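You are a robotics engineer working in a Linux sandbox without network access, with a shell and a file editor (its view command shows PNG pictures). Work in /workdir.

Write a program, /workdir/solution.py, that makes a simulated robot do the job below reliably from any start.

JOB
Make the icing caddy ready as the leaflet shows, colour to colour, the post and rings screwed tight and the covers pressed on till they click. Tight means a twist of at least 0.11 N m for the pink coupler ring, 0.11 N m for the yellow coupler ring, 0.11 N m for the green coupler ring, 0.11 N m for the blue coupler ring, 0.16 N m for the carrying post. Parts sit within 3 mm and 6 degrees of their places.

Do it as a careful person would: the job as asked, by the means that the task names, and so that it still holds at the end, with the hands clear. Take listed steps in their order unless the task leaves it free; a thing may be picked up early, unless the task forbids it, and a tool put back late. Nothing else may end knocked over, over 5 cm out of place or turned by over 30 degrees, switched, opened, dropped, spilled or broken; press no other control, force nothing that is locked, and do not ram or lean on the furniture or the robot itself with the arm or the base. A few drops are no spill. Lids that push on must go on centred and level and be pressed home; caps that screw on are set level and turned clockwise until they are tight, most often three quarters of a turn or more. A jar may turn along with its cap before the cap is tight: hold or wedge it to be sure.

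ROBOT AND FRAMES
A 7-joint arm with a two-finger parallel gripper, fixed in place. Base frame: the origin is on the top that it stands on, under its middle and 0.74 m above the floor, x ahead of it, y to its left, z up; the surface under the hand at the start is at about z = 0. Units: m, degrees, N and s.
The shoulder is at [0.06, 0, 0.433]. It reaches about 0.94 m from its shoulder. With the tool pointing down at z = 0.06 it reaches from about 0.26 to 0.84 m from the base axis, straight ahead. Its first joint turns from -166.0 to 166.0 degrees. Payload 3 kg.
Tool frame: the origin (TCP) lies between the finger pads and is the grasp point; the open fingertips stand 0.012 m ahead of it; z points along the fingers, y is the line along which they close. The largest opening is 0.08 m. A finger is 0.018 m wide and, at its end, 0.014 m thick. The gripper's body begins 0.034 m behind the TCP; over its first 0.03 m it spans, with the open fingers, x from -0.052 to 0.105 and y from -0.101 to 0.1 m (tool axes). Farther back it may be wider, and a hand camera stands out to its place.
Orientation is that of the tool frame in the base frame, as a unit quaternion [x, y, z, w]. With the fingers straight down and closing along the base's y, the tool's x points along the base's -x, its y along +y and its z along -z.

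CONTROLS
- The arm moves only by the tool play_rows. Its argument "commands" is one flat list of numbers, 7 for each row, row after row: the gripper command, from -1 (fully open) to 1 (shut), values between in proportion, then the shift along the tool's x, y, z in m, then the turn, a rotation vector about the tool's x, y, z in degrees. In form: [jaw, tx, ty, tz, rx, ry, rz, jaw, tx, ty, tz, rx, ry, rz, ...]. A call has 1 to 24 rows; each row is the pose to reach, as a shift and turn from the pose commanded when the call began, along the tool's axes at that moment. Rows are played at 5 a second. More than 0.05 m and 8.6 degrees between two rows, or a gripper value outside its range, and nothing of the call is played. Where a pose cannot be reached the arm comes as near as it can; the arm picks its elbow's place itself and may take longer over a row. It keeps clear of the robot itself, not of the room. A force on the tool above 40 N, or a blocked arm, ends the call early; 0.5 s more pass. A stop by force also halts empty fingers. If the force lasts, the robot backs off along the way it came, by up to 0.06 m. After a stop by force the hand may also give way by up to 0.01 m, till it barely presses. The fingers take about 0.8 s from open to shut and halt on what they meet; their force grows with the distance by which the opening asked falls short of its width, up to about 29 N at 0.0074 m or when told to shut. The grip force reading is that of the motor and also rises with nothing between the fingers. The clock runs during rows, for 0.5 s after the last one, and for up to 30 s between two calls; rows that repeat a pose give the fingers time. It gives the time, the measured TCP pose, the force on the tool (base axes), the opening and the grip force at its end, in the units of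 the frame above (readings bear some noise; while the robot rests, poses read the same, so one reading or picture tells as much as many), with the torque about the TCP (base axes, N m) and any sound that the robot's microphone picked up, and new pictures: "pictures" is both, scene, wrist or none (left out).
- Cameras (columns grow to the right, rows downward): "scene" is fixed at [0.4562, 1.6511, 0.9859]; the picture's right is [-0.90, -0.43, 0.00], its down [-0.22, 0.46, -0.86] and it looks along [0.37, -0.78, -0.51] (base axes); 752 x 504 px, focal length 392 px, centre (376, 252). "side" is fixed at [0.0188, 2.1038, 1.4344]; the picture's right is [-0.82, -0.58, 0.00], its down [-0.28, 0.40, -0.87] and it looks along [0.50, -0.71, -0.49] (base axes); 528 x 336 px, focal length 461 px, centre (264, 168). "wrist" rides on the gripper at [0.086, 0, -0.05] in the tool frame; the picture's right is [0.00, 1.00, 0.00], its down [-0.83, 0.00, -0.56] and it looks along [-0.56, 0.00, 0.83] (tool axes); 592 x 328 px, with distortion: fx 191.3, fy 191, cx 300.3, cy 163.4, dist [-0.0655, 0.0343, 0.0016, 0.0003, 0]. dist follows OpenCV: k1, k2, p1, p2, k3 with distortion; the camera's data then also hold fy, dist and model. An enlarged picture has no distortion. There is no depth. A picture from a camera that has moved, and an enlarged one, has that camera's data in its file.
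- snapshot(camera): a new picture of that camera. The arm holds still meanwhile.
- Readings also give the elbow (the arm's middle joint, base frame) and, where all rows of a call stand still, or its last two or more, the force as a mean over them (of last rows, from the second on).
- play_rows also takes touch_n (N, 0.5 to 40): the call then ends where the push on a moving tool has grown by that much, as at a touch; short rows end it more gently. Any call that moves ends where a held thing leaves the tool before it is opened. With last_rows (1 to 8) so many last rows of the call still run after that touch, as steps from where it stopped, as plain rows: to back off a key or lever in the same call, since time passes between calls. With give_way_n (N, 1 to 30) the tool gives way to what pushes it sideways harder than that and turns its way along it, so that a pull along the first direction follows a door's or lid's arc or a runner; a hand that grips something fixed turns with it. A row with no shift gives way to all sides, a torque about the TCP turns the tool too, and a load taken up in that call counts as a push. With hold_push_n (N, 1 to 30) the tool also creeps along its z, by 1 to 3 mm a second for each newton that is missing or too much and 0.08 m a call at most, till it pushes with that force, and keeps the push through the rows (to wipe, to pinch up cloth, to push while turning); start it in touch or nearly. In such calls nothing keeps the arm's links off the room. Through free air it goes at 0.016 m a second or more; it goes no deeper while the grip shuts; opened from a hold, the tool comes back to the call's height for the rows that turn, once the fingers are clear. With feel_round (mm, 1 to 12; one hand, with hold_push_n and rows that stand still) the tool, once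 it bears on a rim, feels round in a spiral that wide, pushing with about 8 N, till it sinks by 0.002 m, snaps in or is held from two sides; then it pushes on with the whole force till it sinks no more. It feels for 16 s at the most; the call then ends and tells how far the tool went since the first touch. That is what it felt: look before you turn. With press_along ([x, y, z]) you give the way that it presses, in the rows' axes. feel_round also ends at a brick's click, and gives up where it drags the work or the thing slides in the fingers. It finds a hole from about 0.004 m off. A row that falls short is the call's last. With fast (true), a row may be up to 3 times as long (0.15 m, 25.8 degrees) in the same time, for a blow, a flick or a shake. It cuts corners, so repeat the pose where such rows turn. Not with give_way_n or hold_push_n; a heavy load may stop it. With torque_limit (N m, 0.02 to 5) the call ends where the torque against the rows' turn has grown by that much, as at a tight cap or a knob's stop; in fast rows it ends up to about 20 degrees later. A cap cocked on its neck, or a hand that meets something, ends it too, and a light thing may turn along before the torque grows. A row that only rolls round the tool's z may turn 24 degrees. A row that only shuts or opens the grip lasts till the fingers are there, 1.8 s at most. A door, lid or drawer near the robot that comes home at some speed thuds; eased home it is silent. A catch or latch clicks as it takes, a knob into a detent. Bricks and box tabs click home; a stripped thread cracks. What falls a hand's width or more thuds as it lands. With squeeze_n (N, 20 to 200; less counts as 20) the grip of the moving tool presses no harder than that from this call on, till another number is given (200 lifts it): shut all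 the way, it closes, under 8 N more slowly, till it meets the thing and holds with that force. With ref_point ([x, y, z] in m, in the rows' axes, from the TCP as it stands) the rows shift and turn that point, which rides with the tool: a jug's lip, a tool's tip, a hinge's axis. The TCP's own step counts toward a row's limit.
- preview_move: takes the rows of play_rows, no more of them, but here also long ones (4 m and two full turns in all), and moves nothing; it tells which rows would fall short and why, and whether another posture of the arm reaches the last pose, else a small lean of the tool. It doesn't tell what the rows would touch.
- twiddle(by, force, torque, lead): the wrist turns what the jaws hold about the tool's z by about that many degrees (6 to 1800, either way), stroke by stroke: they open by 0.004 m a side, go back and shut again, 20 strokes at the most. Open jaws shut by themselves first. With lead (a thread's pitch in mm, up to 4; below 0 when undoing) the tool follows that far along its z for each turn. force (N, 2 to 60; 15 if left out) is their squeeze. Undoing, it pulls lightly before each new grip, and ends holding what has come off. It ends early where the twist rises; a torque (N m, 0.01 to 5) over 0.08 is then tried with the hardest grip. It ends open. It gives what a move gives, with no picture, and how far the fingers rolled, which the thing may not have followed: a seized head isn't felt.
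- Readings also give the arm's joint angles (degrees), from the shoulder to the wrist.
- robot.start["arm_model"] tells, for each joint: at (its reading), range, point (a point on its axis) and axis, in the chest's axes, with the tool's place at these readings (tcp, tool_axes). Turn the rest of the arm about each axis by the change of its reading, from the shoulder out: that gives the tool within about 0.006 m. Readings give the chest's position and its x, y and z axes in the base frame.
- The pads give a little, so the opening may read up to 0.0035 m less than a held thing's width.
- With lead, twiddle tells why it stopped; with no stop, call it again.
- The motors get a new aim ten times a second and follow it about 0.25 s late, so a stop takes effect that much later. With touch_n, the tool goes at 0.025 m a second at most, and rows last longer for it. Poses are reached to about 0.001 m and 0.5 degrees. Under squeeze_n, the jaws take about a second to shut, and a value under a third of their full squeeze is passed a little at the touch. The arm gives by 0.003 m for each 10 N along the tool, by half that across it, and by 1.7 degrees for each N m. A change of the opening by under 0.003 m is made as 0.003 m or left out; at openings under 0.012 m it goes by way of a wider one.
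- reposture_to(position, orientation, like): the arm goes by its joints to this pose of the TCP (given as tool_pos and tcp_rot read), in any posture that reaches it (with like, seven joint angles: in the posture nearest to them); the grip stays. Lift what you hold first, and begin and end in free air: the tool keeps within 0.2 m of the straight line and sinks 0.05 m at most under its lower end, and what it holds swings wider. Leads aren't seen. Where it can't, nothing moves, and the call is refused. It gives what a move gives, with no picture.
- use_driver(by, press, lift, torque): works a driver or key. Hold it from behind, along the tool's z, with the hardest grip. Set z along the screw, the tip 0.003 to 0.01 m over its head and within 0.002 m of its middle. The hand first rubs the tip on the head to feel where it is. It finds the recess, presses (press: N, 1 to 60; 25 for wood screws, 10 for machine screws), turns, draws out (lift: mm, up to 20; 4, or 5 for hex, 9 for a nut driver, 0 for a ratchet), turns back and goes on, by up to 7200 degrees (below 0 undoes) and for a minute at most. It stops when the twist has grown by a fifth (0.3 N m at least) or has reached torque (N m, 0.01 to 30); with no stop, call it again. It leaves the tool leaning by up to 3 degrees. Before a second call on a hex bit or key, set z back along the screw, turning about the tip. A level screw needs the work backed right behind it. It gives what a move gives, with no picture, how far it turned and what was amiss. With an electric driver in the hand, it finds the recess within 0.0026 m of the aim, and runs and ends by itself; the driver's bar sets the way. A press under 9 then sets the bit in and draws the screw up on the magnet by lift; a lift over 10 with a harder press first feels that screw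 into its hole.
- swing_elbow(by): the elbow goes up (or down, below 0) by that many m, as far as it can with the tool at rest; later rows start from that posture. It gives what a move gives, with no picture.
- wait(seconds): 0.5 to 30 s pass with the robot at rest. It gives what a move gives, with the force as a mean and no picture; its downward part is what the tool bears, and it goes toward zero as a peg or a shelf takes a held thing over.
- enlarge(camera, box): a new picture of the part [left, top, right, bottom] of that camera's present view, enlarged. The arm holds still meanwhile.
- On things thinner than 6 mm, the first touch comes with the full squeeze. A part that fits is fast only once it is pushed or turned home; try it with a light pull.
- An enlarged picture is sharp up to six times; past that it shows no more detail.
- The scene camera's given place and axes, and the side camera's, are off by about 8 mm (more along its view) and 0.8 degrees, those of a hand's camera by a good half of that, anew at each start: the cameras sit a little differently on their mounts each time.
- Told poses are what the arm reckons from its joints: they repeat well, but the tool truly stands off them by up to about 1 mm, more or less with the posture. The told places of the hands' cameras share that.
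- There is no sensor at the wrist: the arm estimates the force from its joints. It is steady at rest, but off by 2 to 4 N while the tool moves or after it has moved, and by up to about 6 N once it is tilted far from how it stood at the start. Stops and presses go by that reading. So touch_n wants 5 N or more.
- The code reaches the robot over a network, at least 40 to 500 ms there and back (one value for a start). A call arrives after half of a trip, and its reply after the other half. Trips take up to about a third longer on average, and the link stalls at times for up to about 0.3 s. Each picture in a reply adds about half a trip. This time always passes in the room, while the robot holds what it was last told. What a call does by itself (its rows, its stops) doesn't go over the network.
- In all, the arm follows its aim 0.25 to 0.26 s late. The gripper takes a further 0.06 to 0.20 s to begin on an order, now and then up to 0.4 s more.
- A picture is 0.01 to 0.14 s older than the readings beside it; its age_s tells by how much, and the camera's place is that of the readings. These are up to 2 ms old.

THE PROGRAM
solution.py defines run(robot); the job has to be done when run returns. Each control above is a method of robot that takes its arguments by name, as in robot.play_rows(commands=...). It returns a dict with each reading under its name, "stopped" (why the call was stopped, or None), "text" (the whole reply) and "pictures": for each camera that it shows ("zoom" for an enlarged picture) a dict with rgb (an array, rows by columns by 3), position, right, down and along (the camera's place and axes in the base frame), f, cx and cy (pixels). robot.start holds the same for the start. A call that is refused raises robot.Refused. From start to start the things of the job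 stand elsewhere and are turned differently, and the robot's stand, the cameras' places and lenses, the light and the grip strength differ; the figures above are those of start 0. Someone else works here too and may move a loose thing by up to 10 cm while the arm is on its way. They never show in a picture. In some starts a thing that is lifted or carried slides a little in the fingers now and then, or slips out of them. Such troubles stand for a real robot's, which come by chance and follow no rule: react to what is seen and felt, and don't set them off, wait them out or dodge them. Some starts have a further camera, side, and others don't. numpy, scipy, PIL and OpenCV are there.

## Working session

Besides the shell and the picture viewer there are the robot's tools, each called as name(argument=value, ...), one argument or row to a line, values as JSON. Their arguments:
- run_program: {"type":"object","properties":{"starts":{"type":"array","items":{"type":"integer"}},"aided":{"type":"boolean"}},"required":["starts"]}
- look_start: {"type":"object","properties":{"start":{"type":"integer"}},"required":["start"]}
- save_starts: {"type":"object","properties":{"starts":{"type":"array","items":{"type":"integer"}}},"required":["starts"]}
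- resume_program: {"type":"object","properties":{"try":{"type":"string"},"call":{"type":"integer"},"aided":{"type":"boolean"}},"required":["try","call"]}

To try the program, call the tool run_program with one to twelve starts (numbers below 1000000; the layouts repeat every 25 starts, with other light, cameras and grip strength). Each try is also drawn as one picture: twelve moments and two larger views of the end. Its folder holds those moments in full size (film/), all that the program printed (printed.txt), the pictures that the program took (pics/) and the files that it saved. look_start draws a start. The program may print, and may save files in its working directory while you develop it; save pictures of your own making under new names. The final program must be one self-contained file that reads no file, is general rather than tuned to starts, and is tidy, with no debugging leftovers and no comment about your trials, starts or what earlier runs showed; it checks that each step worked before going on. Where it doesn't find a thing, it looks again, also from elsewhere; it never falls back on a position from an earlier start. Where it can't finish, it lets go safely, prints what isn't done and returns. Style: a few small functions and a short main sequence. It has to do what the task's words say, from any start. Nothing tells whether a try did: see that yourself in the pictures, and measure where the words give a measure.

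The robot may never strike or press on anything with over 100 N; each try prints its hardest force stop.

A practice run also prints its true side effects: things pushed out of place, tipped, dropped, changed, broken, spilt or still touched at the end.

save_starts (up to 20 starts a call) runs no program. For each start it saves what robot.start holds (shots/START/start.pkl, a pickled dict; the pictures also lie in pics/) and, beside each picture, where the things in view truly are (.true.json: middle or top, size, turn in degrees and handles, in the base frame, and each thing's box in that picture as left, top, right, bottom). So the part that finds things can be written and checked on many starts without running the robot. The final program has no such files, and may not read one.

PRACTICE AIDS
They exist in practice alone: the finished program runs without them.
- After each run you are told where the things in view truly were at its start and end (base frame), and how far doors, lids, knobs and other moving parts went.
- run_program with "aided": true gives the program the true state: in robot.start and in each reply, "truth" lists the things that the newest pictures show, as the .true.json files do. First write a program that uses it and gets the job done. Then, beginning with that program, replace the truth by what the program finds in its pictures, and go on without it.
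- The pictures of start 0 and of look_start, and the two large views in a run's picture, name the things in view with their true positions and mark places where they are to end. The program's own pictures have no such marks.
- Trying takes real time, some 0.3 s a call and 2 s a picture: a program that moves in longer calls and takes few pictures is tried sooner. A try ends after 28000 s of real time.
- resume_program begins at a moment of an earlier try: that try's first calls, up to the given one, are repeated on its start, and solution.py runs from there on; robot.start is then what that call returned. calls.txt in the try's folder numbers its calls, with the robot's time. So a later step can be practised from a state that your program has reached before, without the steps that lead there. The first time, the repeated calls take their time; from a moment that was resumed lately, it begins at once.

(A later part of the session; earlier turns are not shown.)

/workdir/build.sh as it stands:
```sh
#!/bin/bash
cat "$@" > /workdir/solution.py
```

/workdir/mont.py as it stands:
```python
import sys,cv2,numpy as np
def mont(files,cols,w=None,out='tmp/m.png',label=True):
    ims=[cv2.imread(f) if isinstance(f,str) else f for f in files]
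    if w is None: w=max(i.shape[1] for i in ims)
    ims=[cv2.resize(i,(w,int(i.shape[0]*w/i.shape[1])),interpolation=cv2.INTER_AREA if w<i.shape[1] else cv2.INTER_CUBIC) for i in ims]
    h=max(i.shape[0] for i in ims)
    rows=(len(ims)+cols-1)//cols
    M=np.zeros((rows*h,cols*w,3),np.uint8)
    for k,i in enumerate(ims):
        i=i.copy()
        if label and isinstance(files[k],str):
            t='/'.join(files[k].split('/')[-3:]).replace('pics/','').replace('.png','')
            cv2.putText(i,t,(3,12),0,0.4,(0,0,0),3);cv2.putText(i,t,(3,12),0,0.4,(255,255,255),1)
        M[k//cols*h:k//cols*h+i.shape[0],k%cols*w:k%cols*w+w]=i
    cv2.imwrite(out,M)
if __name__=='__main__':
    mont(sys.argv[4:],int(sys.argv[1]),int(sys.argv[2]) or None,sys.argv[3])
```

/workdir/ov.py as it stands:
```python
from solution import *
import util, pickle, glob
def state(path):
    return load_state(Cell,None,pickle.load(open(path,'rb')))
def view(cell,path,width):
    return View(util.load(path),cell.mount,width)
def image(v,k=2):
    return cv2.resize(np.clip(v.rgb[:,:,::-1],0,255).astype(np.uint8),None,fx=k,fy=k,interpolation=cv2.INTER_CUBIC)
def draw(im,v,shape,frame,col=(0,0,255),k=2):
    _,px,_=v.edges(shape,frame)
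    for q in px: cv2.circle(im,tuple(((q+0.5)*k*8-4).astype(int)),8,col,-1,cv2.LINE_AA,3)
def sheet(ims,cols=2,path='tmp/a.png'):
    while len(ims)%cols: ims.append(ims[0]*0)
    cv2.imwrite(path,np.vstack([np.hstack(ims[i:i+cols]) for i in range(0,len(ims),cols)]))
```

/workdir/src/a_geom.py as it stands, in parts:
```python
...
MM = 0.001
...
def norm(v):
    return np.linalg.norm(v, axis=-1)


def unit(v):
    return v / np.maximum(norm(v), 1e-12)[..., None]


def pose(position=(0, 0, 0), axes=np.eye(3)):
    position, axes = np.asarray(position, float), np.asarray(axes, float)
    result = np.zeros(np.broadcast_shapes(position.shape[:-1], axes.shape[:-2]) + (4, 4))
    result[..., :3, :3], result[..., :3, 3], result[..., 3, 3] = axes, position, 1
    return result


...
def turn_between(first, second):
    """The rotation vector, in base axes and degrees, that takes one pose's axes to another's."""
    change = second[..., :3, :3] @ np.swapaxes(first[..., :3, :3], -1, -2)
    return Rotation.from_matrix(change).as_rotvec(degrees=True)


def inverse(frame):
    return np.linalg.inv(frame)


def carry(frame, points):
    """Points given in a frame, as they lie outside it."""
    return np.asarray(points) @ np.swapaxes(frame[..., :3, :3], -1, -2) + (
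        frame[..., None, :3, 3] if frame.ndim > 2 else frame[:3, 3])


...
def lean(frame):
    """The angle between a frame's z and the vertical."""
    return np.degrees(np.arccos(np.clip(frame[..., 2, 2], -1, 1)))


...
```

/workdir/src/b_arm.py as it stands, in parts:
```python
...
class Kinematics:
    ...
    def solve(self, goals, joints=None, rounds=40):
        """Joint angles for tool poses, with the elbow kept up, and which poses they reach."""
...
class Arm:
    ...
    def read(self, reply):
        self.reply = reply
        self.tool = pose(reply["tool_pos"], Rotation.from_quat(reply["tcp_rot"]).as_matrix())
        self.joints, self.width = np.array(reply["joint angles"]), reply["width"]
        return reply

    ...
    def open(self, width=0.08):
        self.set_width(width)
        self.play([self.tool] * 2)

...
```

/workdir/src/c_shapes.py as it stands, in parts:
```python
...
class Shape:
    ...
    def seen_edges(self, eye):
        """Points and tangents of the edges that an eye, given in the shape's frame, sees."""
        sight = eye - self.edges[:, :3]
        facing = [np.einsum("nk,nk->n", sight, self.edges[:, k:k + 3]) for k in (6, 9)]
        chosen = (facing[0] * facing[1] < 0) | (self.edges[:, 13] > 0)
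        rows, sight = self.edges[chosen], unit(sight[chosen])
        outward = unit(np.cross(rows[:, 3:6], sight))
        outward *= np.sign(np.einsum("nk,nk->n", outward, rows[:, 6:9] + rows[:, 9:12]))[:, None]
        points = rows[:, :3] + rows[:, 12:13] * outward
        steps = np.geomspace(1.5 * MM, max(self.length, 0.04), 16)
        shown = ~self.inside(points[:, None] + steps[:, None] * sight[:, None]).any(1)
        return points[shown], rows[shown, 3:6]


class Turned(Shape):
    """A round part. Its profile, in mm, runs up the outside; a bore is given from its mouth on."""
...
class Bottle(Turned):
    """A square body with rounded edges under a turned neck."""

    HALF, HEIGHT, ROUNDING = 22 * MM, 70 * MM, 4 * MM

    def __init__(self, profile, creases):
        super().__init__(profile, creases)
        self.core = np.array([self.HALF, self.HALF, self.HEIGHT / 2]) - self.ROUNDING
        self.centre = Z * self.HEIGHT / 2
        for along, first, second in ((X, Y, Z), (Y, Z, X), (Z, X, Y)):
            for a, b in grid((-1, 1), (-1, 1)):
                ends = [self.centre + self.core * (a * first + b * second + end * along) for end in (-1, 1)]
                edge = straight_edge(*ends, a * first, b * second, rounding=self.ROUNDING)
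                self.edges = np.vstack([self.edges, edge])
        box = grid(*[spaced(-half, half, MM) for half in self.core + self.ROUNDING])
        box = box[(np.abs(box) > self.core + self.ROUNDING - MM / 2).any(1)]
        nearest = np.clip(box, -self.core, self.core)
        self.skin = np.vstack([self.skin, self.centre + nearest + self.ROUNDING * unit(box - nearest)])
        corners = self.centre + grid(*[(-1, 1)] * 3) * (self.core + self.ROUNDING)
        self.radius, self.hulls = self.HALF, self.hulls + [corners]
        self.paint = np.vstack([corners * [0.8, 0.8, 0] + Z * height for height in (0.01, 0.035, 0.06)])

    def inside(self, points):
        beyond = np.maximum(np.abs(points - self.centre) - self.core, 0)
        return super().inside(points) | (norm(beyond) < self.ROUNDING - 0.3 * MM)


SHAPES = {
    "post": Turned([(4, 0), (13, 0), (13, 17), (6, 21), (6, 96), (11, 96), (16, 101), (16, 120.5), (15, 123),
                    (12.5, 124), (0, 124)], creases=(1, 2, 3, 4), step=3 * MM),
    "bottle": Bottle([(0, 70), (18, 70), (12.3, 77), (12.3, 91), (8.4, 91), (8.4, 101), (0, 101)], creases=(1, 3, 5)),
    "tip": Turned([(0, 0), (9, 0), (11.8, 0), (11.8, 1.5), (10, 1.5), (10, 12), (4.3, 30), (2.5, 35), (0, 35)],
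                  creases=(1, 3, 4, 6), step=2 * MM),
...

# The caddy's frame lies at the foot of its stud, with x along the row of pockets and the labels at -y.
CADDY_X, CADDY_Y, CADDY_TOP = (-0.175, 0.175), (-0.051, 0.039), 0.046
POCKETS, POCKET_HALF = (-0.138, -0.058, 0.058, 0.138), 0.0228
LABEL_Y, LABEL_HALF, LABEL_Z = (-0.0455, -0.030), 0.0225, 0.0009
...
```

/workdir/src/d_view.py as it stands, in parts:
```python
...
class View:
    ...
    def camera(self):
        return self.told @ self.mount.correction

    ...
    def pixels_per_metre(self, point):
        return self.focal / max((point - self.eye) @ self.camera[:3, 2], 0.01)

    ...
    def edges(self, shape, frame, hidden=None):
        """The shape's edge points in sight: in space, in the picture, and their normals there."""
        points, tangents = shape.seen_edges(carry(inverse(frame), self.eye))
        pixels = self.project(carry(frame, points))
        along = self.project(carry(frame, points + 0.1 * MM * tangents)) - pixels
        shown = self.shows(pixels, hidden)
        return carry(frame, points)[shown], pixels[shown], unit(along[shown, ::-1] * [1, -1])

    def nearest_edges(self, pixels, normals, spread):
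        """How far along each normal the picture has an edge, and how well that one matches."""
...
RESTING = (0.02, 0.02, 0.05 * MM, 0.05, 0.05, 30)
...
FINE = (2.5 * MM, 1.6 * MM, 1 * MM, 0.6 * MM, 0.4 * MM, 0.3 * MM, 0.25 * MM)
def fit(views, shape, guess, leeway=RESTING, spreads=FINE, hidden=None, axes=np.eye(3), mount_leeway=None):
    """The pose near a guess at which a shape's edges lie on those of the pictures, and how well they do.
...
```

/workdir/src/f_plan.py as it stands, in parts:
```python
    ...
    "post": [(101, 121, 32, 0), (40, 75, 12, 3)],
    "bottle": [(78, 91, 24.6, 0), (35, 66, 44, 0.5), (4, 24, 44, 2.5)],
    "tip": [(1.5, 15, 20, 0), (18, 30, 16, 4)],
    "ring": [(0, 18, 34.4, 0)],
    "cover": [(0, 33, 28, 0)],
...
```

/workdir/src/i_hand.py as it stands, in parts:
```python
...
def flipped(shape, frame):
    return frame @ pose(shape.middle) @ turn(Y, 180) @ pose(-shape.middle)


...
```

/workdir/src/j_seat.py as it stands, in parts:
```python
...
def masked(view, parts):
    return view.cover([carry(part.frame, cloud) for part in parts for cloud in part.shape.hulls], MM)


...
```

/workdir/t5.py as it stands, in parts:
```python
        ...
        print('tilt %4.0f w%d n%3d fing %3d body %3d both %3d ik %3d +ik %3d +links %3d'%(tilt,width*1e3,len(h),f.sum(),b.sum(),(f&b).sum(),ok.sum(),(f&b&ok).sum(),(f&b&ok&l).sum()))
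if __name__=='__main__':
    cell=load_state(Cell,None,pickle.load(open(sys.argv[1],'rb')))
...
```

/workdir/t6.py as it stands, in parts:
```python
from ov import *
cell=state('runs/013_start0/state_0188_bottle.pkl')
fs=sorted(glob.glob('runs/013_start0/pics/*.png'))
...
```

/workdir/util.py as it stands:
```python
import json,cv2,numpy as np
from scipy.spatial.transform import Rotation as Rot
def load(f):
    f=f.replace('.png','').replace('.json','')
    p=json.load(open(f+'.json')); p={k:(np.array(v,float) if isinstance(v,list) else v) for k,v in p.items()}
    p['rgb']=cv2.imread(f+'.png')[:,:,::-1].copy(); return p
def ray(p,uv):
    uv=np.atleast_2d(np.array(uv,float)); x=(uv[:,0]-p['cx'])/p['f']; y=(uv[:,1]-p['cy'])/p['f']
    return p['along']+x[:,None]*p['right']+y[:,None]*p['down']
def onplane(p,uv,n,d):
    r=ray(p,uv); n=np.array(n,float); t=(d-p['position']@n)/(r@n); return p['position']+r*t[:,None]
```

resume_program(
  try="013_start0",
  call=188,
)

```text
start 0: the program ran to its end; ended at 631 s after 99 calls; force stops 0; side effects: none; picture: runs/014_start0/film.png
truly, at the start (base frame, m): pink icing bottle middle [0.823, 0.088, 0.065], turned -41.0 degrees; star piping tip middle [0.568, 0.435, 0.032], turned 21.0 degrees; yellow icing bottle middle [0.621, 0.047, 0.065], turned 122.0 degrees; star piping tip middle [0.6, 0.378, 0.032], turned -112.0 degrees; green icing bottle middle [0.728, 0.049, 0.065], turned -98.0 degrees; star piping tip middle [0.859, 0.221, 0.008], turned -45.0 degrees; blue icing bottle middle [0.55, 0.098, 0.065], turned -13.0 degrees; star piping tip middle [0.542, 0.474, 0.032], turned -160.0 degrees; pink coupler ring middle [0.439, 0.204, 0.023], turned 44.0 degrees; pink tip cover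 middle [0.471, 0.529, 0.028], turned -119.0 degrees; yellow coupler ring middle [0.24, 0.551, 0.023], turned -15.0 degrees; yellow tip cover middle [0.328, 0.337, 0.028], turned -72.0 degrees; green coupler ring middle [0.392, 0.646, 0.023], turned 88.0 degrees; green tip cover middle [0.392, 0.26, 0.028], turned -100.0 degrees; blue coupler ring middle [0.147, 0.44, 0.017], turned -48.0 degrees; blue tip cover middle [0.255, 0.428, 0.028], turned -89.0 degrees
truly, at the end (base frame, m): pink icing bottle middle [0.823, 0.088, 0.065], turned -41.0 degrees; star piping tip middle [0.568, 0.435, 0.032], turned 21.0 degrees; yellow icing bottle middle [0.546, 0.23, 0.075], turned 135.0 degrees; star piping tip middle [0.6, 0.378, 0.032], turned -112.0 degrees; green icing bottle middle [0.728, 0.049, 0.065], turned -98.0 degrees; star piping tip middle [0.859, 0.221, 0.008], turned -45.0 degrees; blue icing bottle middle [0.407, 0.369, 0.075], turned 45.0 degrees; star piping tip middle [0.542, 0.474, 0.032], turned -160.0 degrees; pink coupler ring middle [0.439, 0.204, 0.023], turned 44.0 degrees; pink tip cover middle [0.465, 0.53, 0.028], turned 170.0 degrees; yellow coupler ring middle [0.24, 0.551, 0.023], turned -15.0 degrees; yellow tip cover middle [0.325, 0.331, 0.028], turned -111.0 degrees; green coupler ring middle [0.392, 0.646, 0.023], turned 88.0 degrees; green tip cover middle [0.385, 0.259, 0.028], turned -171.0 degrees; blue coupler ring middle [0.147, 0.44, 0.017], turned -48.0 degrees; blue tip cover middle [0.249, 0.426, 0.028], turned -153.0 degrees
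```

```bash
cd /workdir && grep -v '#' runs/014_start0/log.txt | tr '\n' ';'; grep stopped runs/014_start0/log.txt | cut -c1-300; cat runs/014_start0/printed.txt; python3 mont.py 6 420 tmp/a.png runs/014_start0/pics/*.png
```

```text
    80 neck 0 True;    84 neck 70 True;    89 neck 140 True;    98 neck 210 True;   103 neck 280 True;   110 neck 200 True;   120 bottle 0 True;   125 bottle 70 True;   134 bottle 140 True;   139 bottle 210 True;   144 bottle 280 True;   149 bottle 200 True;   157 tip 0 True;   162 tip 70 True;   167 tip 140 True;   176 tip 210 True;   180 tip 280 True;   185 tip 200 True;   190 cover 0 True;   194 cover 70 True;   199 cover 140 True;   209 cover 210 True;   214 cover 280 True;   219 cover 200 True;   225 ring 0 True;   229 ring 70 True;   235 ring 140 True;   244 ring 210 True;   248 ring 280 True;   254 ring 200 True;
```

View /workdir/tmp/a.png

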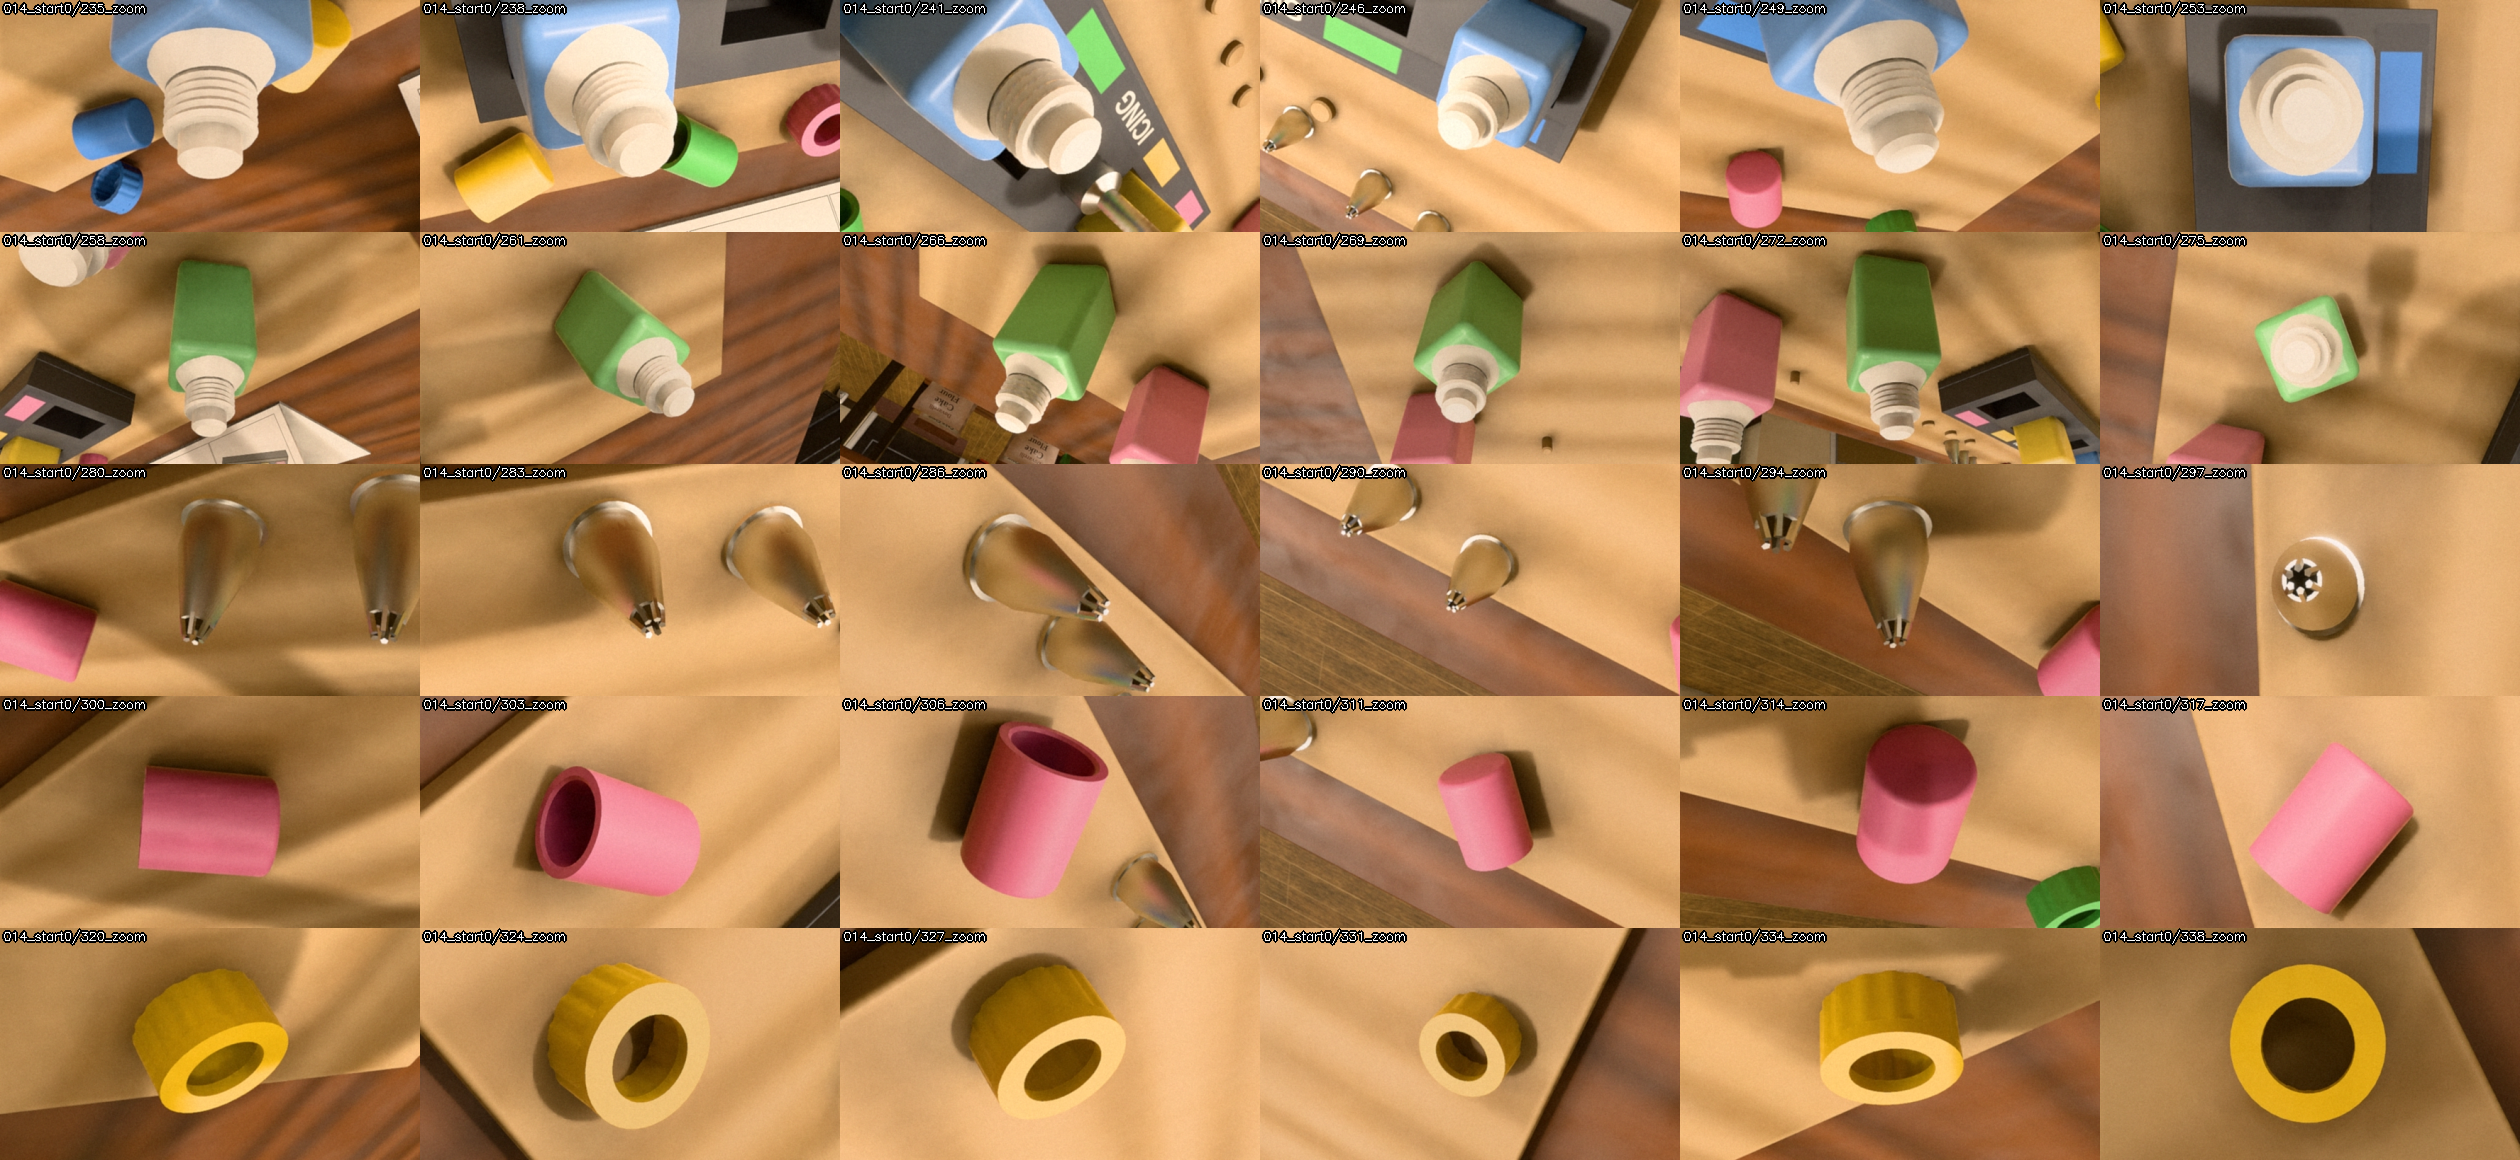

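```bash
cd /workdir && cat > cal.py <<'E'
from ov import *
import sys
cell=state('runs/013_start0/state_0188_bottle.pkl')
shots=pickle.load(open('runs/014_start0/shots.pkl','rb'))
fs=sorted(glob.glob('runs/014_start0/pics/*.png'))
G={}
for s,f in zip(shots,fs): G.setdefault(s[0],[s[1],[]])[1].append(view(cell,f,0.08))
def build(kind,p):
    if kind=='bottle':
        Bottle.HALF,Bottle.HEIGHT,Bottle.ROUNDING=np.array(p['box'])*MM
        return Bottle([tuple(x) for x in p['profile']],p['creases'])
    return Turned([tuple(x) for x in p['profile']],p['creases'],p.get('bore',()),step=1.5*MM)
def calibrate(kind,p,groups,rounds=10,fix=()):
    p['profile']=np.array(p['profile'],float); n=len(p['profile']); p0=p['profile'].copy()
    frames={g:G[g][0] for g in groups}
    if kind!='bottle' and 0: pass
    shape=build(kind,p)
    for g in groups:
        c=[frames[g]]+([flipped(shape,frames[g])] if kind=='cover' else [])
        frames[g]=max((fit(G[g][1],shape,x,RESTING,(6*MM,4*MM)+FINE) for x in c),key=lambda f:f.evidence).frame
    per={(g,i):frames[g] for g in groups for i in range(6)}
    for it in range(rounds):
        shape=build(kind,p); sp=[0.8,0.6,0.5,0.4,0.3][min(it//2,4)]*MM
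        P=2*n+3; A=np.zeros((P,P)); b=np.zeros(P); qs=[]
        for g in groups:
            frames[g]=fit(G[g][1],shape,frames[g],(0.02,0.02,0.0004,0.1,0.1,30),(0.8*MM,0.6*MM)).frame
            for i,v in enumerate(G[g][1]):
                lee=np.array((0.0005,0.0005,0.0005,0.25,0.25,0.25))
                f=fit([v],shape,frames[g],lee,(0.8*MM,0.5*MM,sp)); fr=per[g,i]=f.frame; qs.append(f.quality)
                pts,px,nr=v.edges(shape,fr); mid=carry(fr,shape.middle); s=max(sp*v.pixels_per_metre(mid),1)
                off,m=v.nearest_edges(px,nr,s)
                loc=carry(inverse(v.camera),pts); sl=-np.einsum('nk,nk->n',nr,loc[:,:2])/loc[:,2]
                rate=(np.column_stack([nr,sl])*v.focal/loc[:,2:])@v.camera[:3,:3].T
                L=carry(inverse(fr),pts); rl=rate@fr[:3,:3]; r=norm(L[:,:2]); rad=np.column_stack([L[:,:2]/r[:,None],0*r])
                J=np.zeros((len(L),P)); q=np.column_stack([r,L[:,2]])/MM; pr=p['profile']
                for k in range(len(L)):
                    d=np.diff(pr,axis=0); t=np.clip(((q[k]-pr[:-1])*d).sum(1)/(d*d).sum(1),0,1); e=norm(pr[:-1]+t[:,None]*d-q[k]); j=e.argmin()
                    if e[j]<0.05:
                        for jj,w in ((j,1-t[j]),(j+1,t[j])): J[k,2*jj]+=w*rl[k]@rad[k]*MM; J[k,2*jj+1]+=w*rl[k,2]*MM
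                    else:
                        c=L[k]-shape.centre; near=np.clip(c,-shape.core,shape.core); o=unit(c-near); at=np.sign(c)*(np.abs(c)>shape.core-1e-6)
                        J[k,2*n]=rl[k,:2]@at[:2]*MM; J[k,2*n+1]=rl[k,2]*(at[2]>0)*MM; J[k,2*n+2]=rl[k]@(o-at)*MM
                K=np.hstack([rate,np.radians(np.cross(pts-mid,rate))]); w=m/(2*s)**2
                drift=np.concatenate([mid-carry(frames[g],shape.middle),turn_between(frames[g],fr)])
                H=(K.T*w)@K+np.diag(lee**-2.); C=(J.T*w)@K; gk=(K.T*w)@off-drift*lee**-2.
                A+=(J.T*w)@J-C@np.linalg.solve(H,C.T); b+=(J.T*w)@off-C@np.linalg.solve(H,gk)
        damp=np.full(P,3.0); damp[0]=damp[2*n-2]=1e9
        for k in fix: damp[k]=1e9
        d=np.linalg.solve(A+np.diag(damp),b)
        p['profile']+=d[:2*n].reshape(-1,2); p['profile'][0,1]=p['profile'][1,1]; p['profile'][-1,1]=p['profile'][-2,1]
        if kind=='bottle': p['box']=np.array(p['box'])+d[2*n:]
    print(kind,'q',np.round(qs,2)); print(p['profile'].round(2).tolist(),np.round(p.get('box',0),2)); 
    for g in groups: print(g,frames[g][:3,3]*1e3,lean(frames[g]),[( (per[g,i]-frames[g])[:3,3]*1e3).round(1).tolist() for i in range(6)])
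    ims=[]
    for g in groups:
        for i,v in enumerate(G[g][1]):
            im=image(v); draw(im,v,shape,per[g,i]); ims.append(im[:,250:934])
    sheet(ims,3,f'tmp/{kind}.png')
if __name__=='__main__':
    for kind in sys.argv[1:]:
        if kind=='bottle': calibrate(kind,dict(profile=[(0,70),(18,70),(12,76),(12.3,90),(11,91),(8.4,91),(8.4,99),(7,101),(0,101)],creases=(1,2,5,7),box=(22,70,4)),['neck','bottle'])
        if kind=='tip': calibrate(kind,dict(profile=[(0, 0), (11.8, 0), (11.8, 1.5), (10, 1.5), (10, 12), (4.3, 30), (2.5, 35), (0, 35)],creases=(2,3,5)),['tip'],fix=(3,))
        if kind=='ring': calibrate(kind,dict(profile=[(0, 0), (13.2, 0), (17.2, 0), (17.2, 18), (10.4, 18), (0, 18)],creases=(1,2,3,4),bore=[(13.2, 0), (13.2, 14.9), (10.4, 15), (10.4, 18)]),['ring'],fix=(3,5))
        if kind=='cover': calibrate(kind,dict(profile=[(0, 0), (11, 0), (14, 0), (14, 34), (13, 35), (0, 35)],creases=(1,2,4)),['cover'],fix=(3,5))
E
python3 cal.py bottle tip ring cover
```

```text
bottle q [0.77 0.71 0.8  0.66 0.78 0.6  0.78 0.78 0.83 0.79 0.82 0.48]
[[-0.0, 69.98], [17.82, 69.98], [12.58, 78.21], [12.46, 91.2], [11.09, 91.15], [8.3, 92.01], [8.43, 99.05], [6.47, 101.14], [-0.0, 101.14]] [22.03 70.39  6.68]
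neck [406.7276 369.249   23.5548] 0.11142274082522785 [[0.0, 0.0, -0.1], [0.0, -0.1, 0.1], [-0.0, -0.1, -0.1], [-0.1, -0.2, -0.1], [-0.1, 0.1, 0.1], [-0.1, 0.3, 0.2]]
bottle [727.6764  48.848   13.5805] 0.11733699603363229 [[0.0, 0.2, -0.1], [0.2, 0.2, -0.0], [-0.3, 0.0, 0.1], [0.1, 0.1, 0.2], [-0.0, -0.2, -0.0], [-0.0, -0.3, -0.1]]
tip q [0.73 0.8  0.84 0.84 0.84 0.85]
[[-0.0, 0.0], [10.47, 0.0], [11.85, 1.07], [10.18, 1.22], [10.13, 10.89], [4.25, 30.54], [2.75, 34.66], [0.0, 34.66]] 0
tip [541.8092 473.7679  14.1619] 0.050885787324201424 [[0.0, 0.1, -0.1], [0.1, -0.0, -0.0], [0.1, 0.1, 0.0], [-0.0, 0.2, 0.1], [-0.1, 0.0, -0.1], [-0.0, -0.3, 0.1]]
ring q [0.91 0.87 0.79 0.86 0.83 0.98]
[[0.0, 0.0], [13.43, 0.0], [17.36, 0.0], [17.54, 17.36], [10.51, 17.36], [-0.0, 17.36]] 0
ring [239.7856 550.9027  13.7542] 0.1115020977158893 [[0.0, -0.1, 0.1], [0.3, -0.3, 0.0], [0.1, 0.2, -0.2], [0.0, -0.0, 0.0], [0.0, 0.0, 0.0], [-0.3, 0.1, 0.0]]
cover q [0.83 0.84 0.9  0.79 0.79 0.84]
[[-0.0, -0.0], [11.5, -0.0], [13.82, 0.0], [13.88, 33.28], [12.68, 34.93], [-0.0, 34.93]] 0
cover [467.7569 547.0528  27.1948] 90.05278077550572 [[-0.3, 0.1, -0.3], [0.0, -0.0, -0.0], [0.1, 0.0, -0.0], [-0.0, -0.0, 0.1], [-0.2, -0.1, 0.1], [-0.0, -0.3, 0.1]]
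```

View /workdir/tmp/bottle.png

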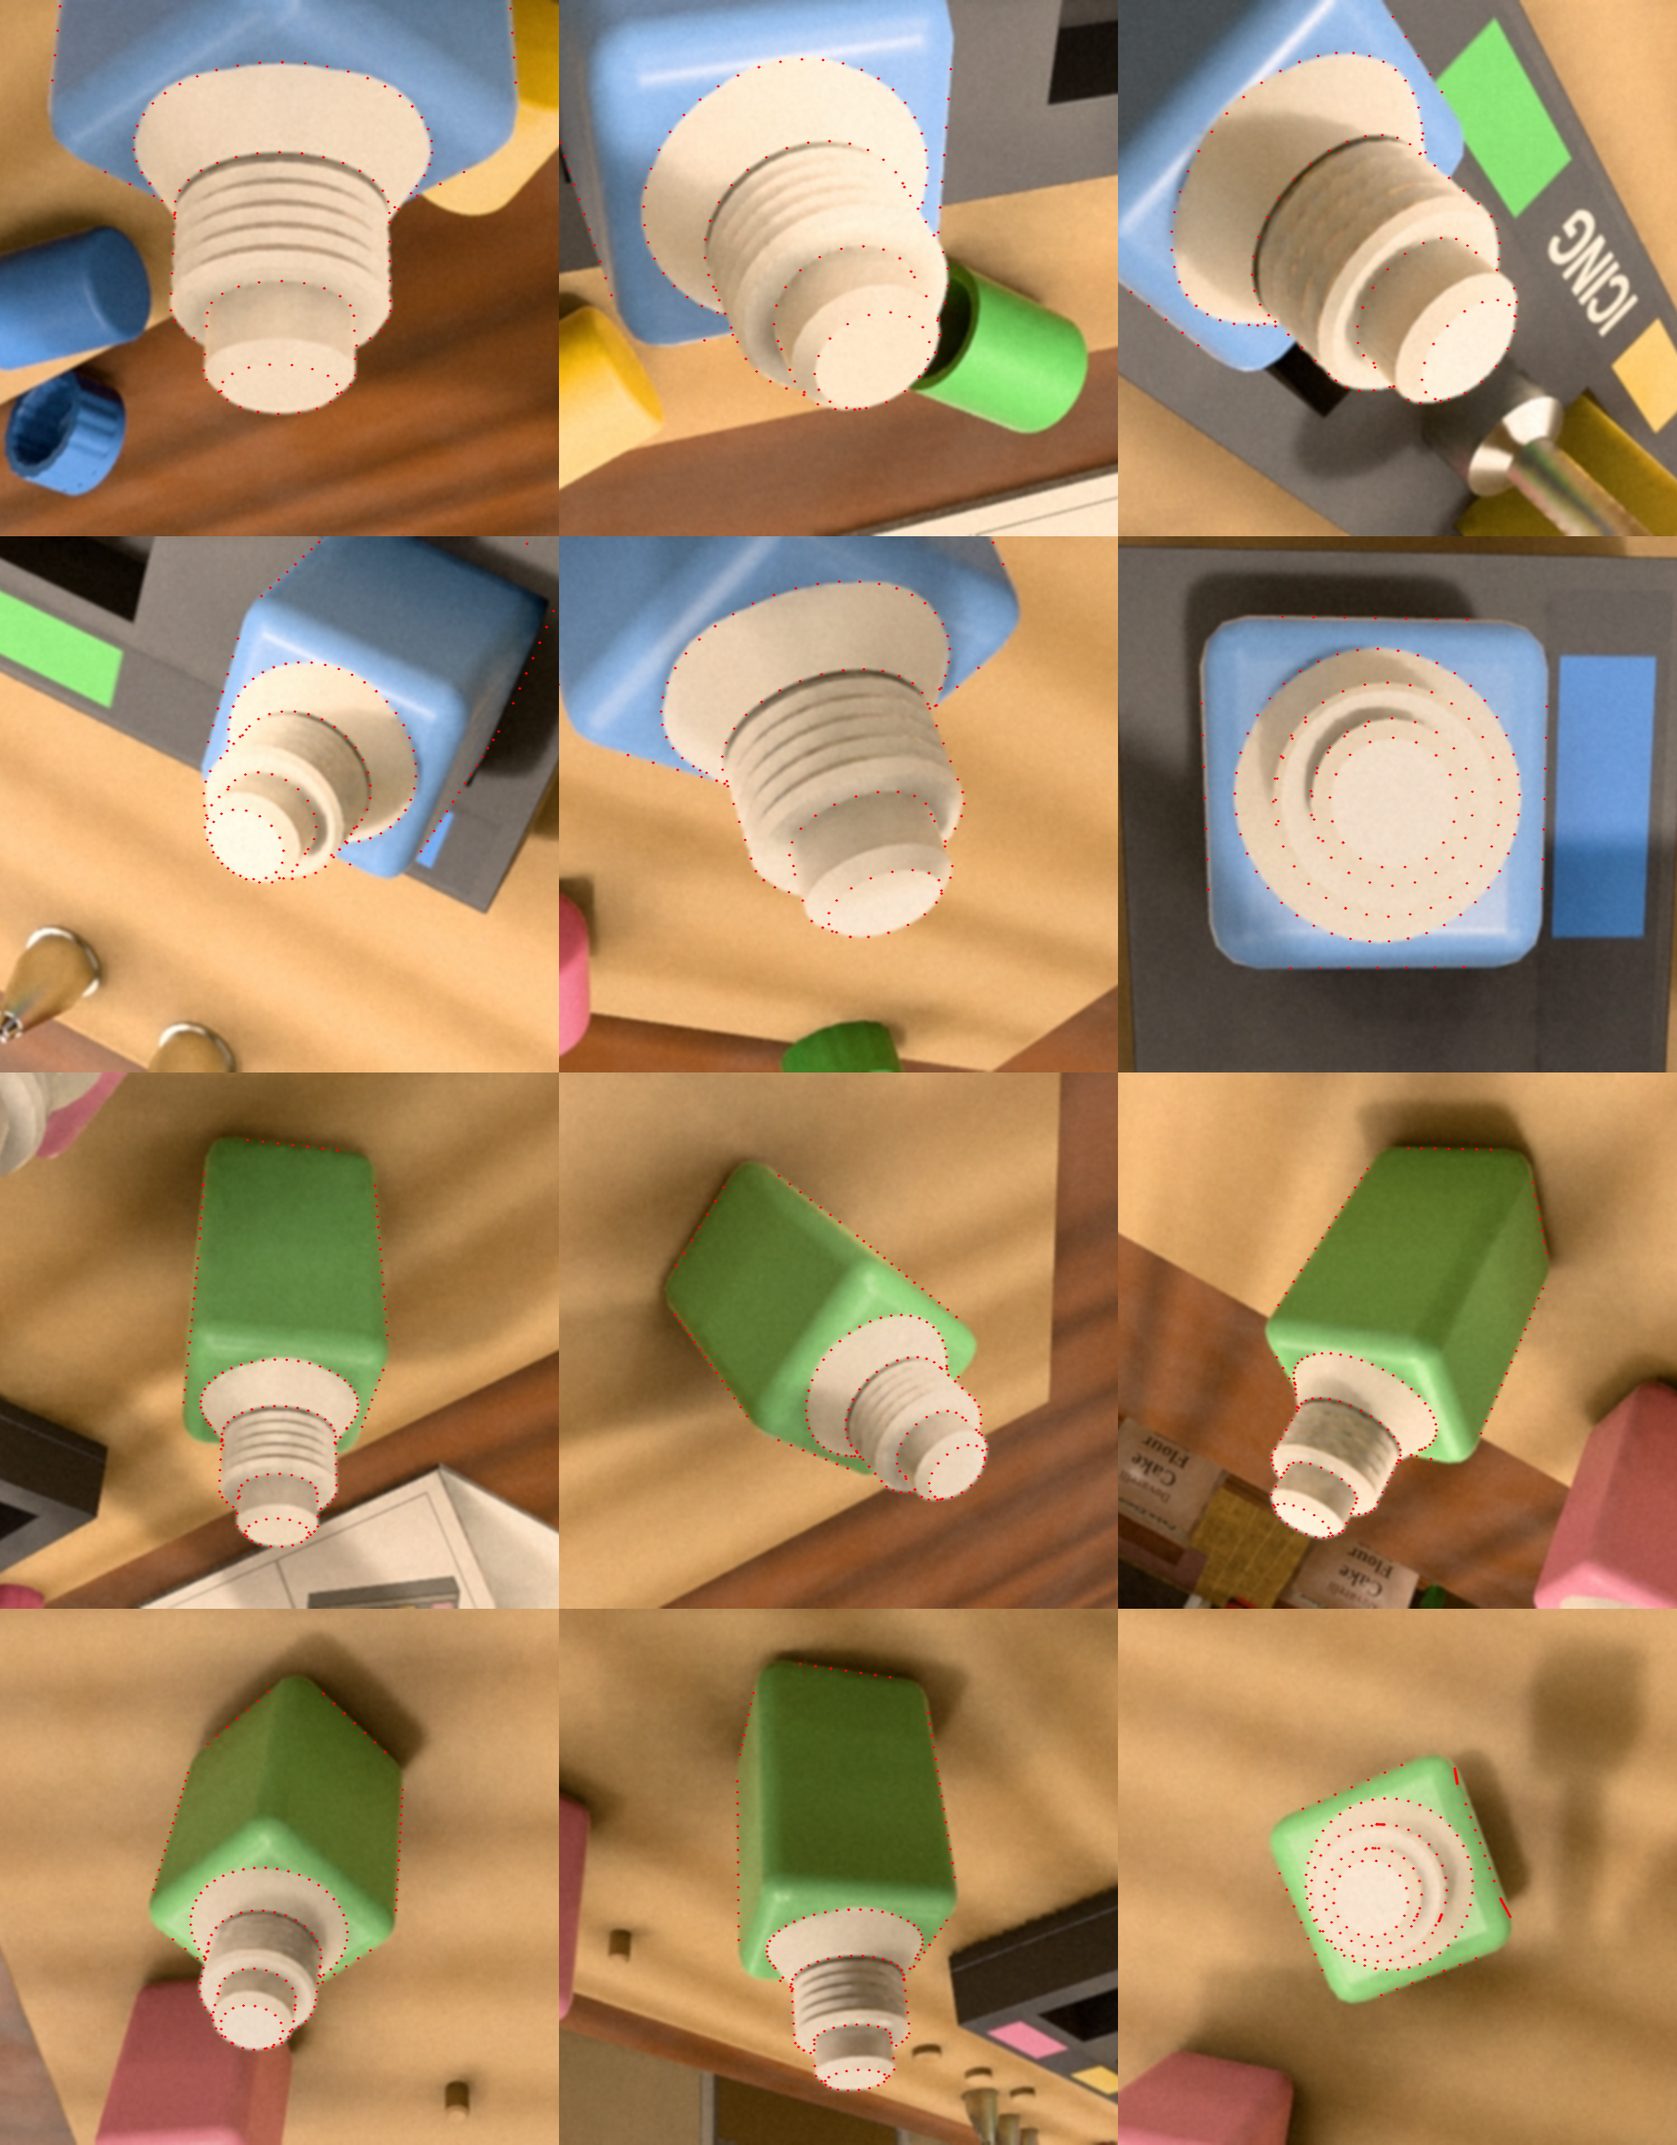

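```bash
cd /workdir && python3 - <<'E'
s=open('src/c_shapes.py').read()
a=s.index('    "bottle": Bottle(');b=s.index('}\n\n# The caddy')
s=s[:a]+'''    "bottle": Bottle([(0, 70), (17.8, 70), (12.5, 77.8), (12.5, 90.7), (11, 91.5), (8.4, 91.5), (8.4, 98.7),
                      (6.5, 100.8), (0, 100.8)], creases=(1, 2, 5, 6)),
    "tip": Turned([(0, 0), (9, 0), (11.8, 0), (11.8, 1.2), (10.1, 1.2), (10.1, 11), (4.25, 30.6), (2.7, 34.8),
                   (0, 34.8)], creases=(1, 3, 4, 6), step=2 * MM),
    "ring": Turned([(0, 0), (13.4, 0), (17.4, 0), (17.5, 17.4), (10.5, 17.4), (0, 17.4)], creases=(1, 2, 3, 4),
                   bore=[(13.4, 0), (13.4, 13.9), (10.5, 14), (10.5, 17.4)]),
    "cover": Turned([(0, 0), (11.5, 0), (13.9, 0), (13.9, 33.3), (12.7, 35), (0, 35)], creases=(1, 2, 4)),
'''+s[b:]
s=s.replace("22 * MM, 70 * MM, 4 * MM","22 * MM, 70 * MM, 6.5 * MM")
open('src/c_shapes.py','w').write(s)
s=open('src/f_plan.py').read()
s=s.replace('(78, 91, 24.6, 0), (35, 66, 44, 0.5), (4, 24, 44, 2.5)','(78, 91, 25, 0), (35, 64, 44, 0.5), (6, 24, 44, 2.5)').replace('(0, 18, 34.4, 0)','(0, 17.4, 35, 0)').replace('(1.5, 15, 20, 0)','(1.2, 14, 20.2, 0)')
open('src/f_plan.py','w').write(s)
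E
./build.sh src/[a-z]_*.py dev.py
cat > t6.py <<'E'
from ov import *
cell=state('runs/013_start0/state_0188_bottle.pkl')
fs=sorted(glob.glob('runs/013_start0/pics/*.png'))
vs=[view(cell,f,w) for f,w in zip(fs,(.0365,.0236,.0365,.0365,.0238,.0367))]
B=SHAPES['bottle']; W=cell.world
post=[p for p in W.parts if p.kind=='post']
ims=[]
for i in (1,4):
    v=vs[i]; im=image(v)
    fr=pose(v.tool[:3,3]-Z*0.0887,W.caddy[:3,:3])
    for sp in ((4*MM,)+FINE,FINE):
      for lee in ((0.004, 0.001, 0.004, 0.5, 8, 0.5),(0.001, 0.001, 0.004, 0.5, 8, 0.5)):
        f=fit([v],B,fr,lee,sp,[masked(v,post)],axes=v.tool[:3,:3])
        print(f.quality,v.tool[:3,:3].T@(carry(f.frame,Z*.085)-carry(fr,Z*.085))*1e3,turn_between(fr,f.frame))
    draw(im,v,B,f.frame); ims.append(im)
sheet(ims)
E
python3 t6.py
```

```text
0.7405043312178653 [-1.6759 -0.4294  4.002 ] [-0.6678 -0.7228  0.084 ]
0.7407881537266795 [-1.3704 -0.423   3.6474] [-0.5982 -0.6309  0.0882]
0.7416035814637276 [-1.6957 -0.4312  4.0371] [-0.6683 -0.7215  0.0797]
0.7408170928687582 [-1.3707 -0.4229  3.6475] [-0.599  -0.6322  0.0879]
0.7756851354965331 [ 1.2849 -0.1409  2.6233] [ 0.7258  0.1005 -0.0009]
0.7509097419373613 [ 0.5453 -0.0841  3.2605] [0.9215 0.1958 0.0328]
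0.5858650028966614 [1.7974 0.0186 1.0177] [ 0.7855  0.3568 -0.0639]
0.7555134595516079 [ 0.5548 -0.0786  3.2472] [0.9204 0.2013 0.0322]
```

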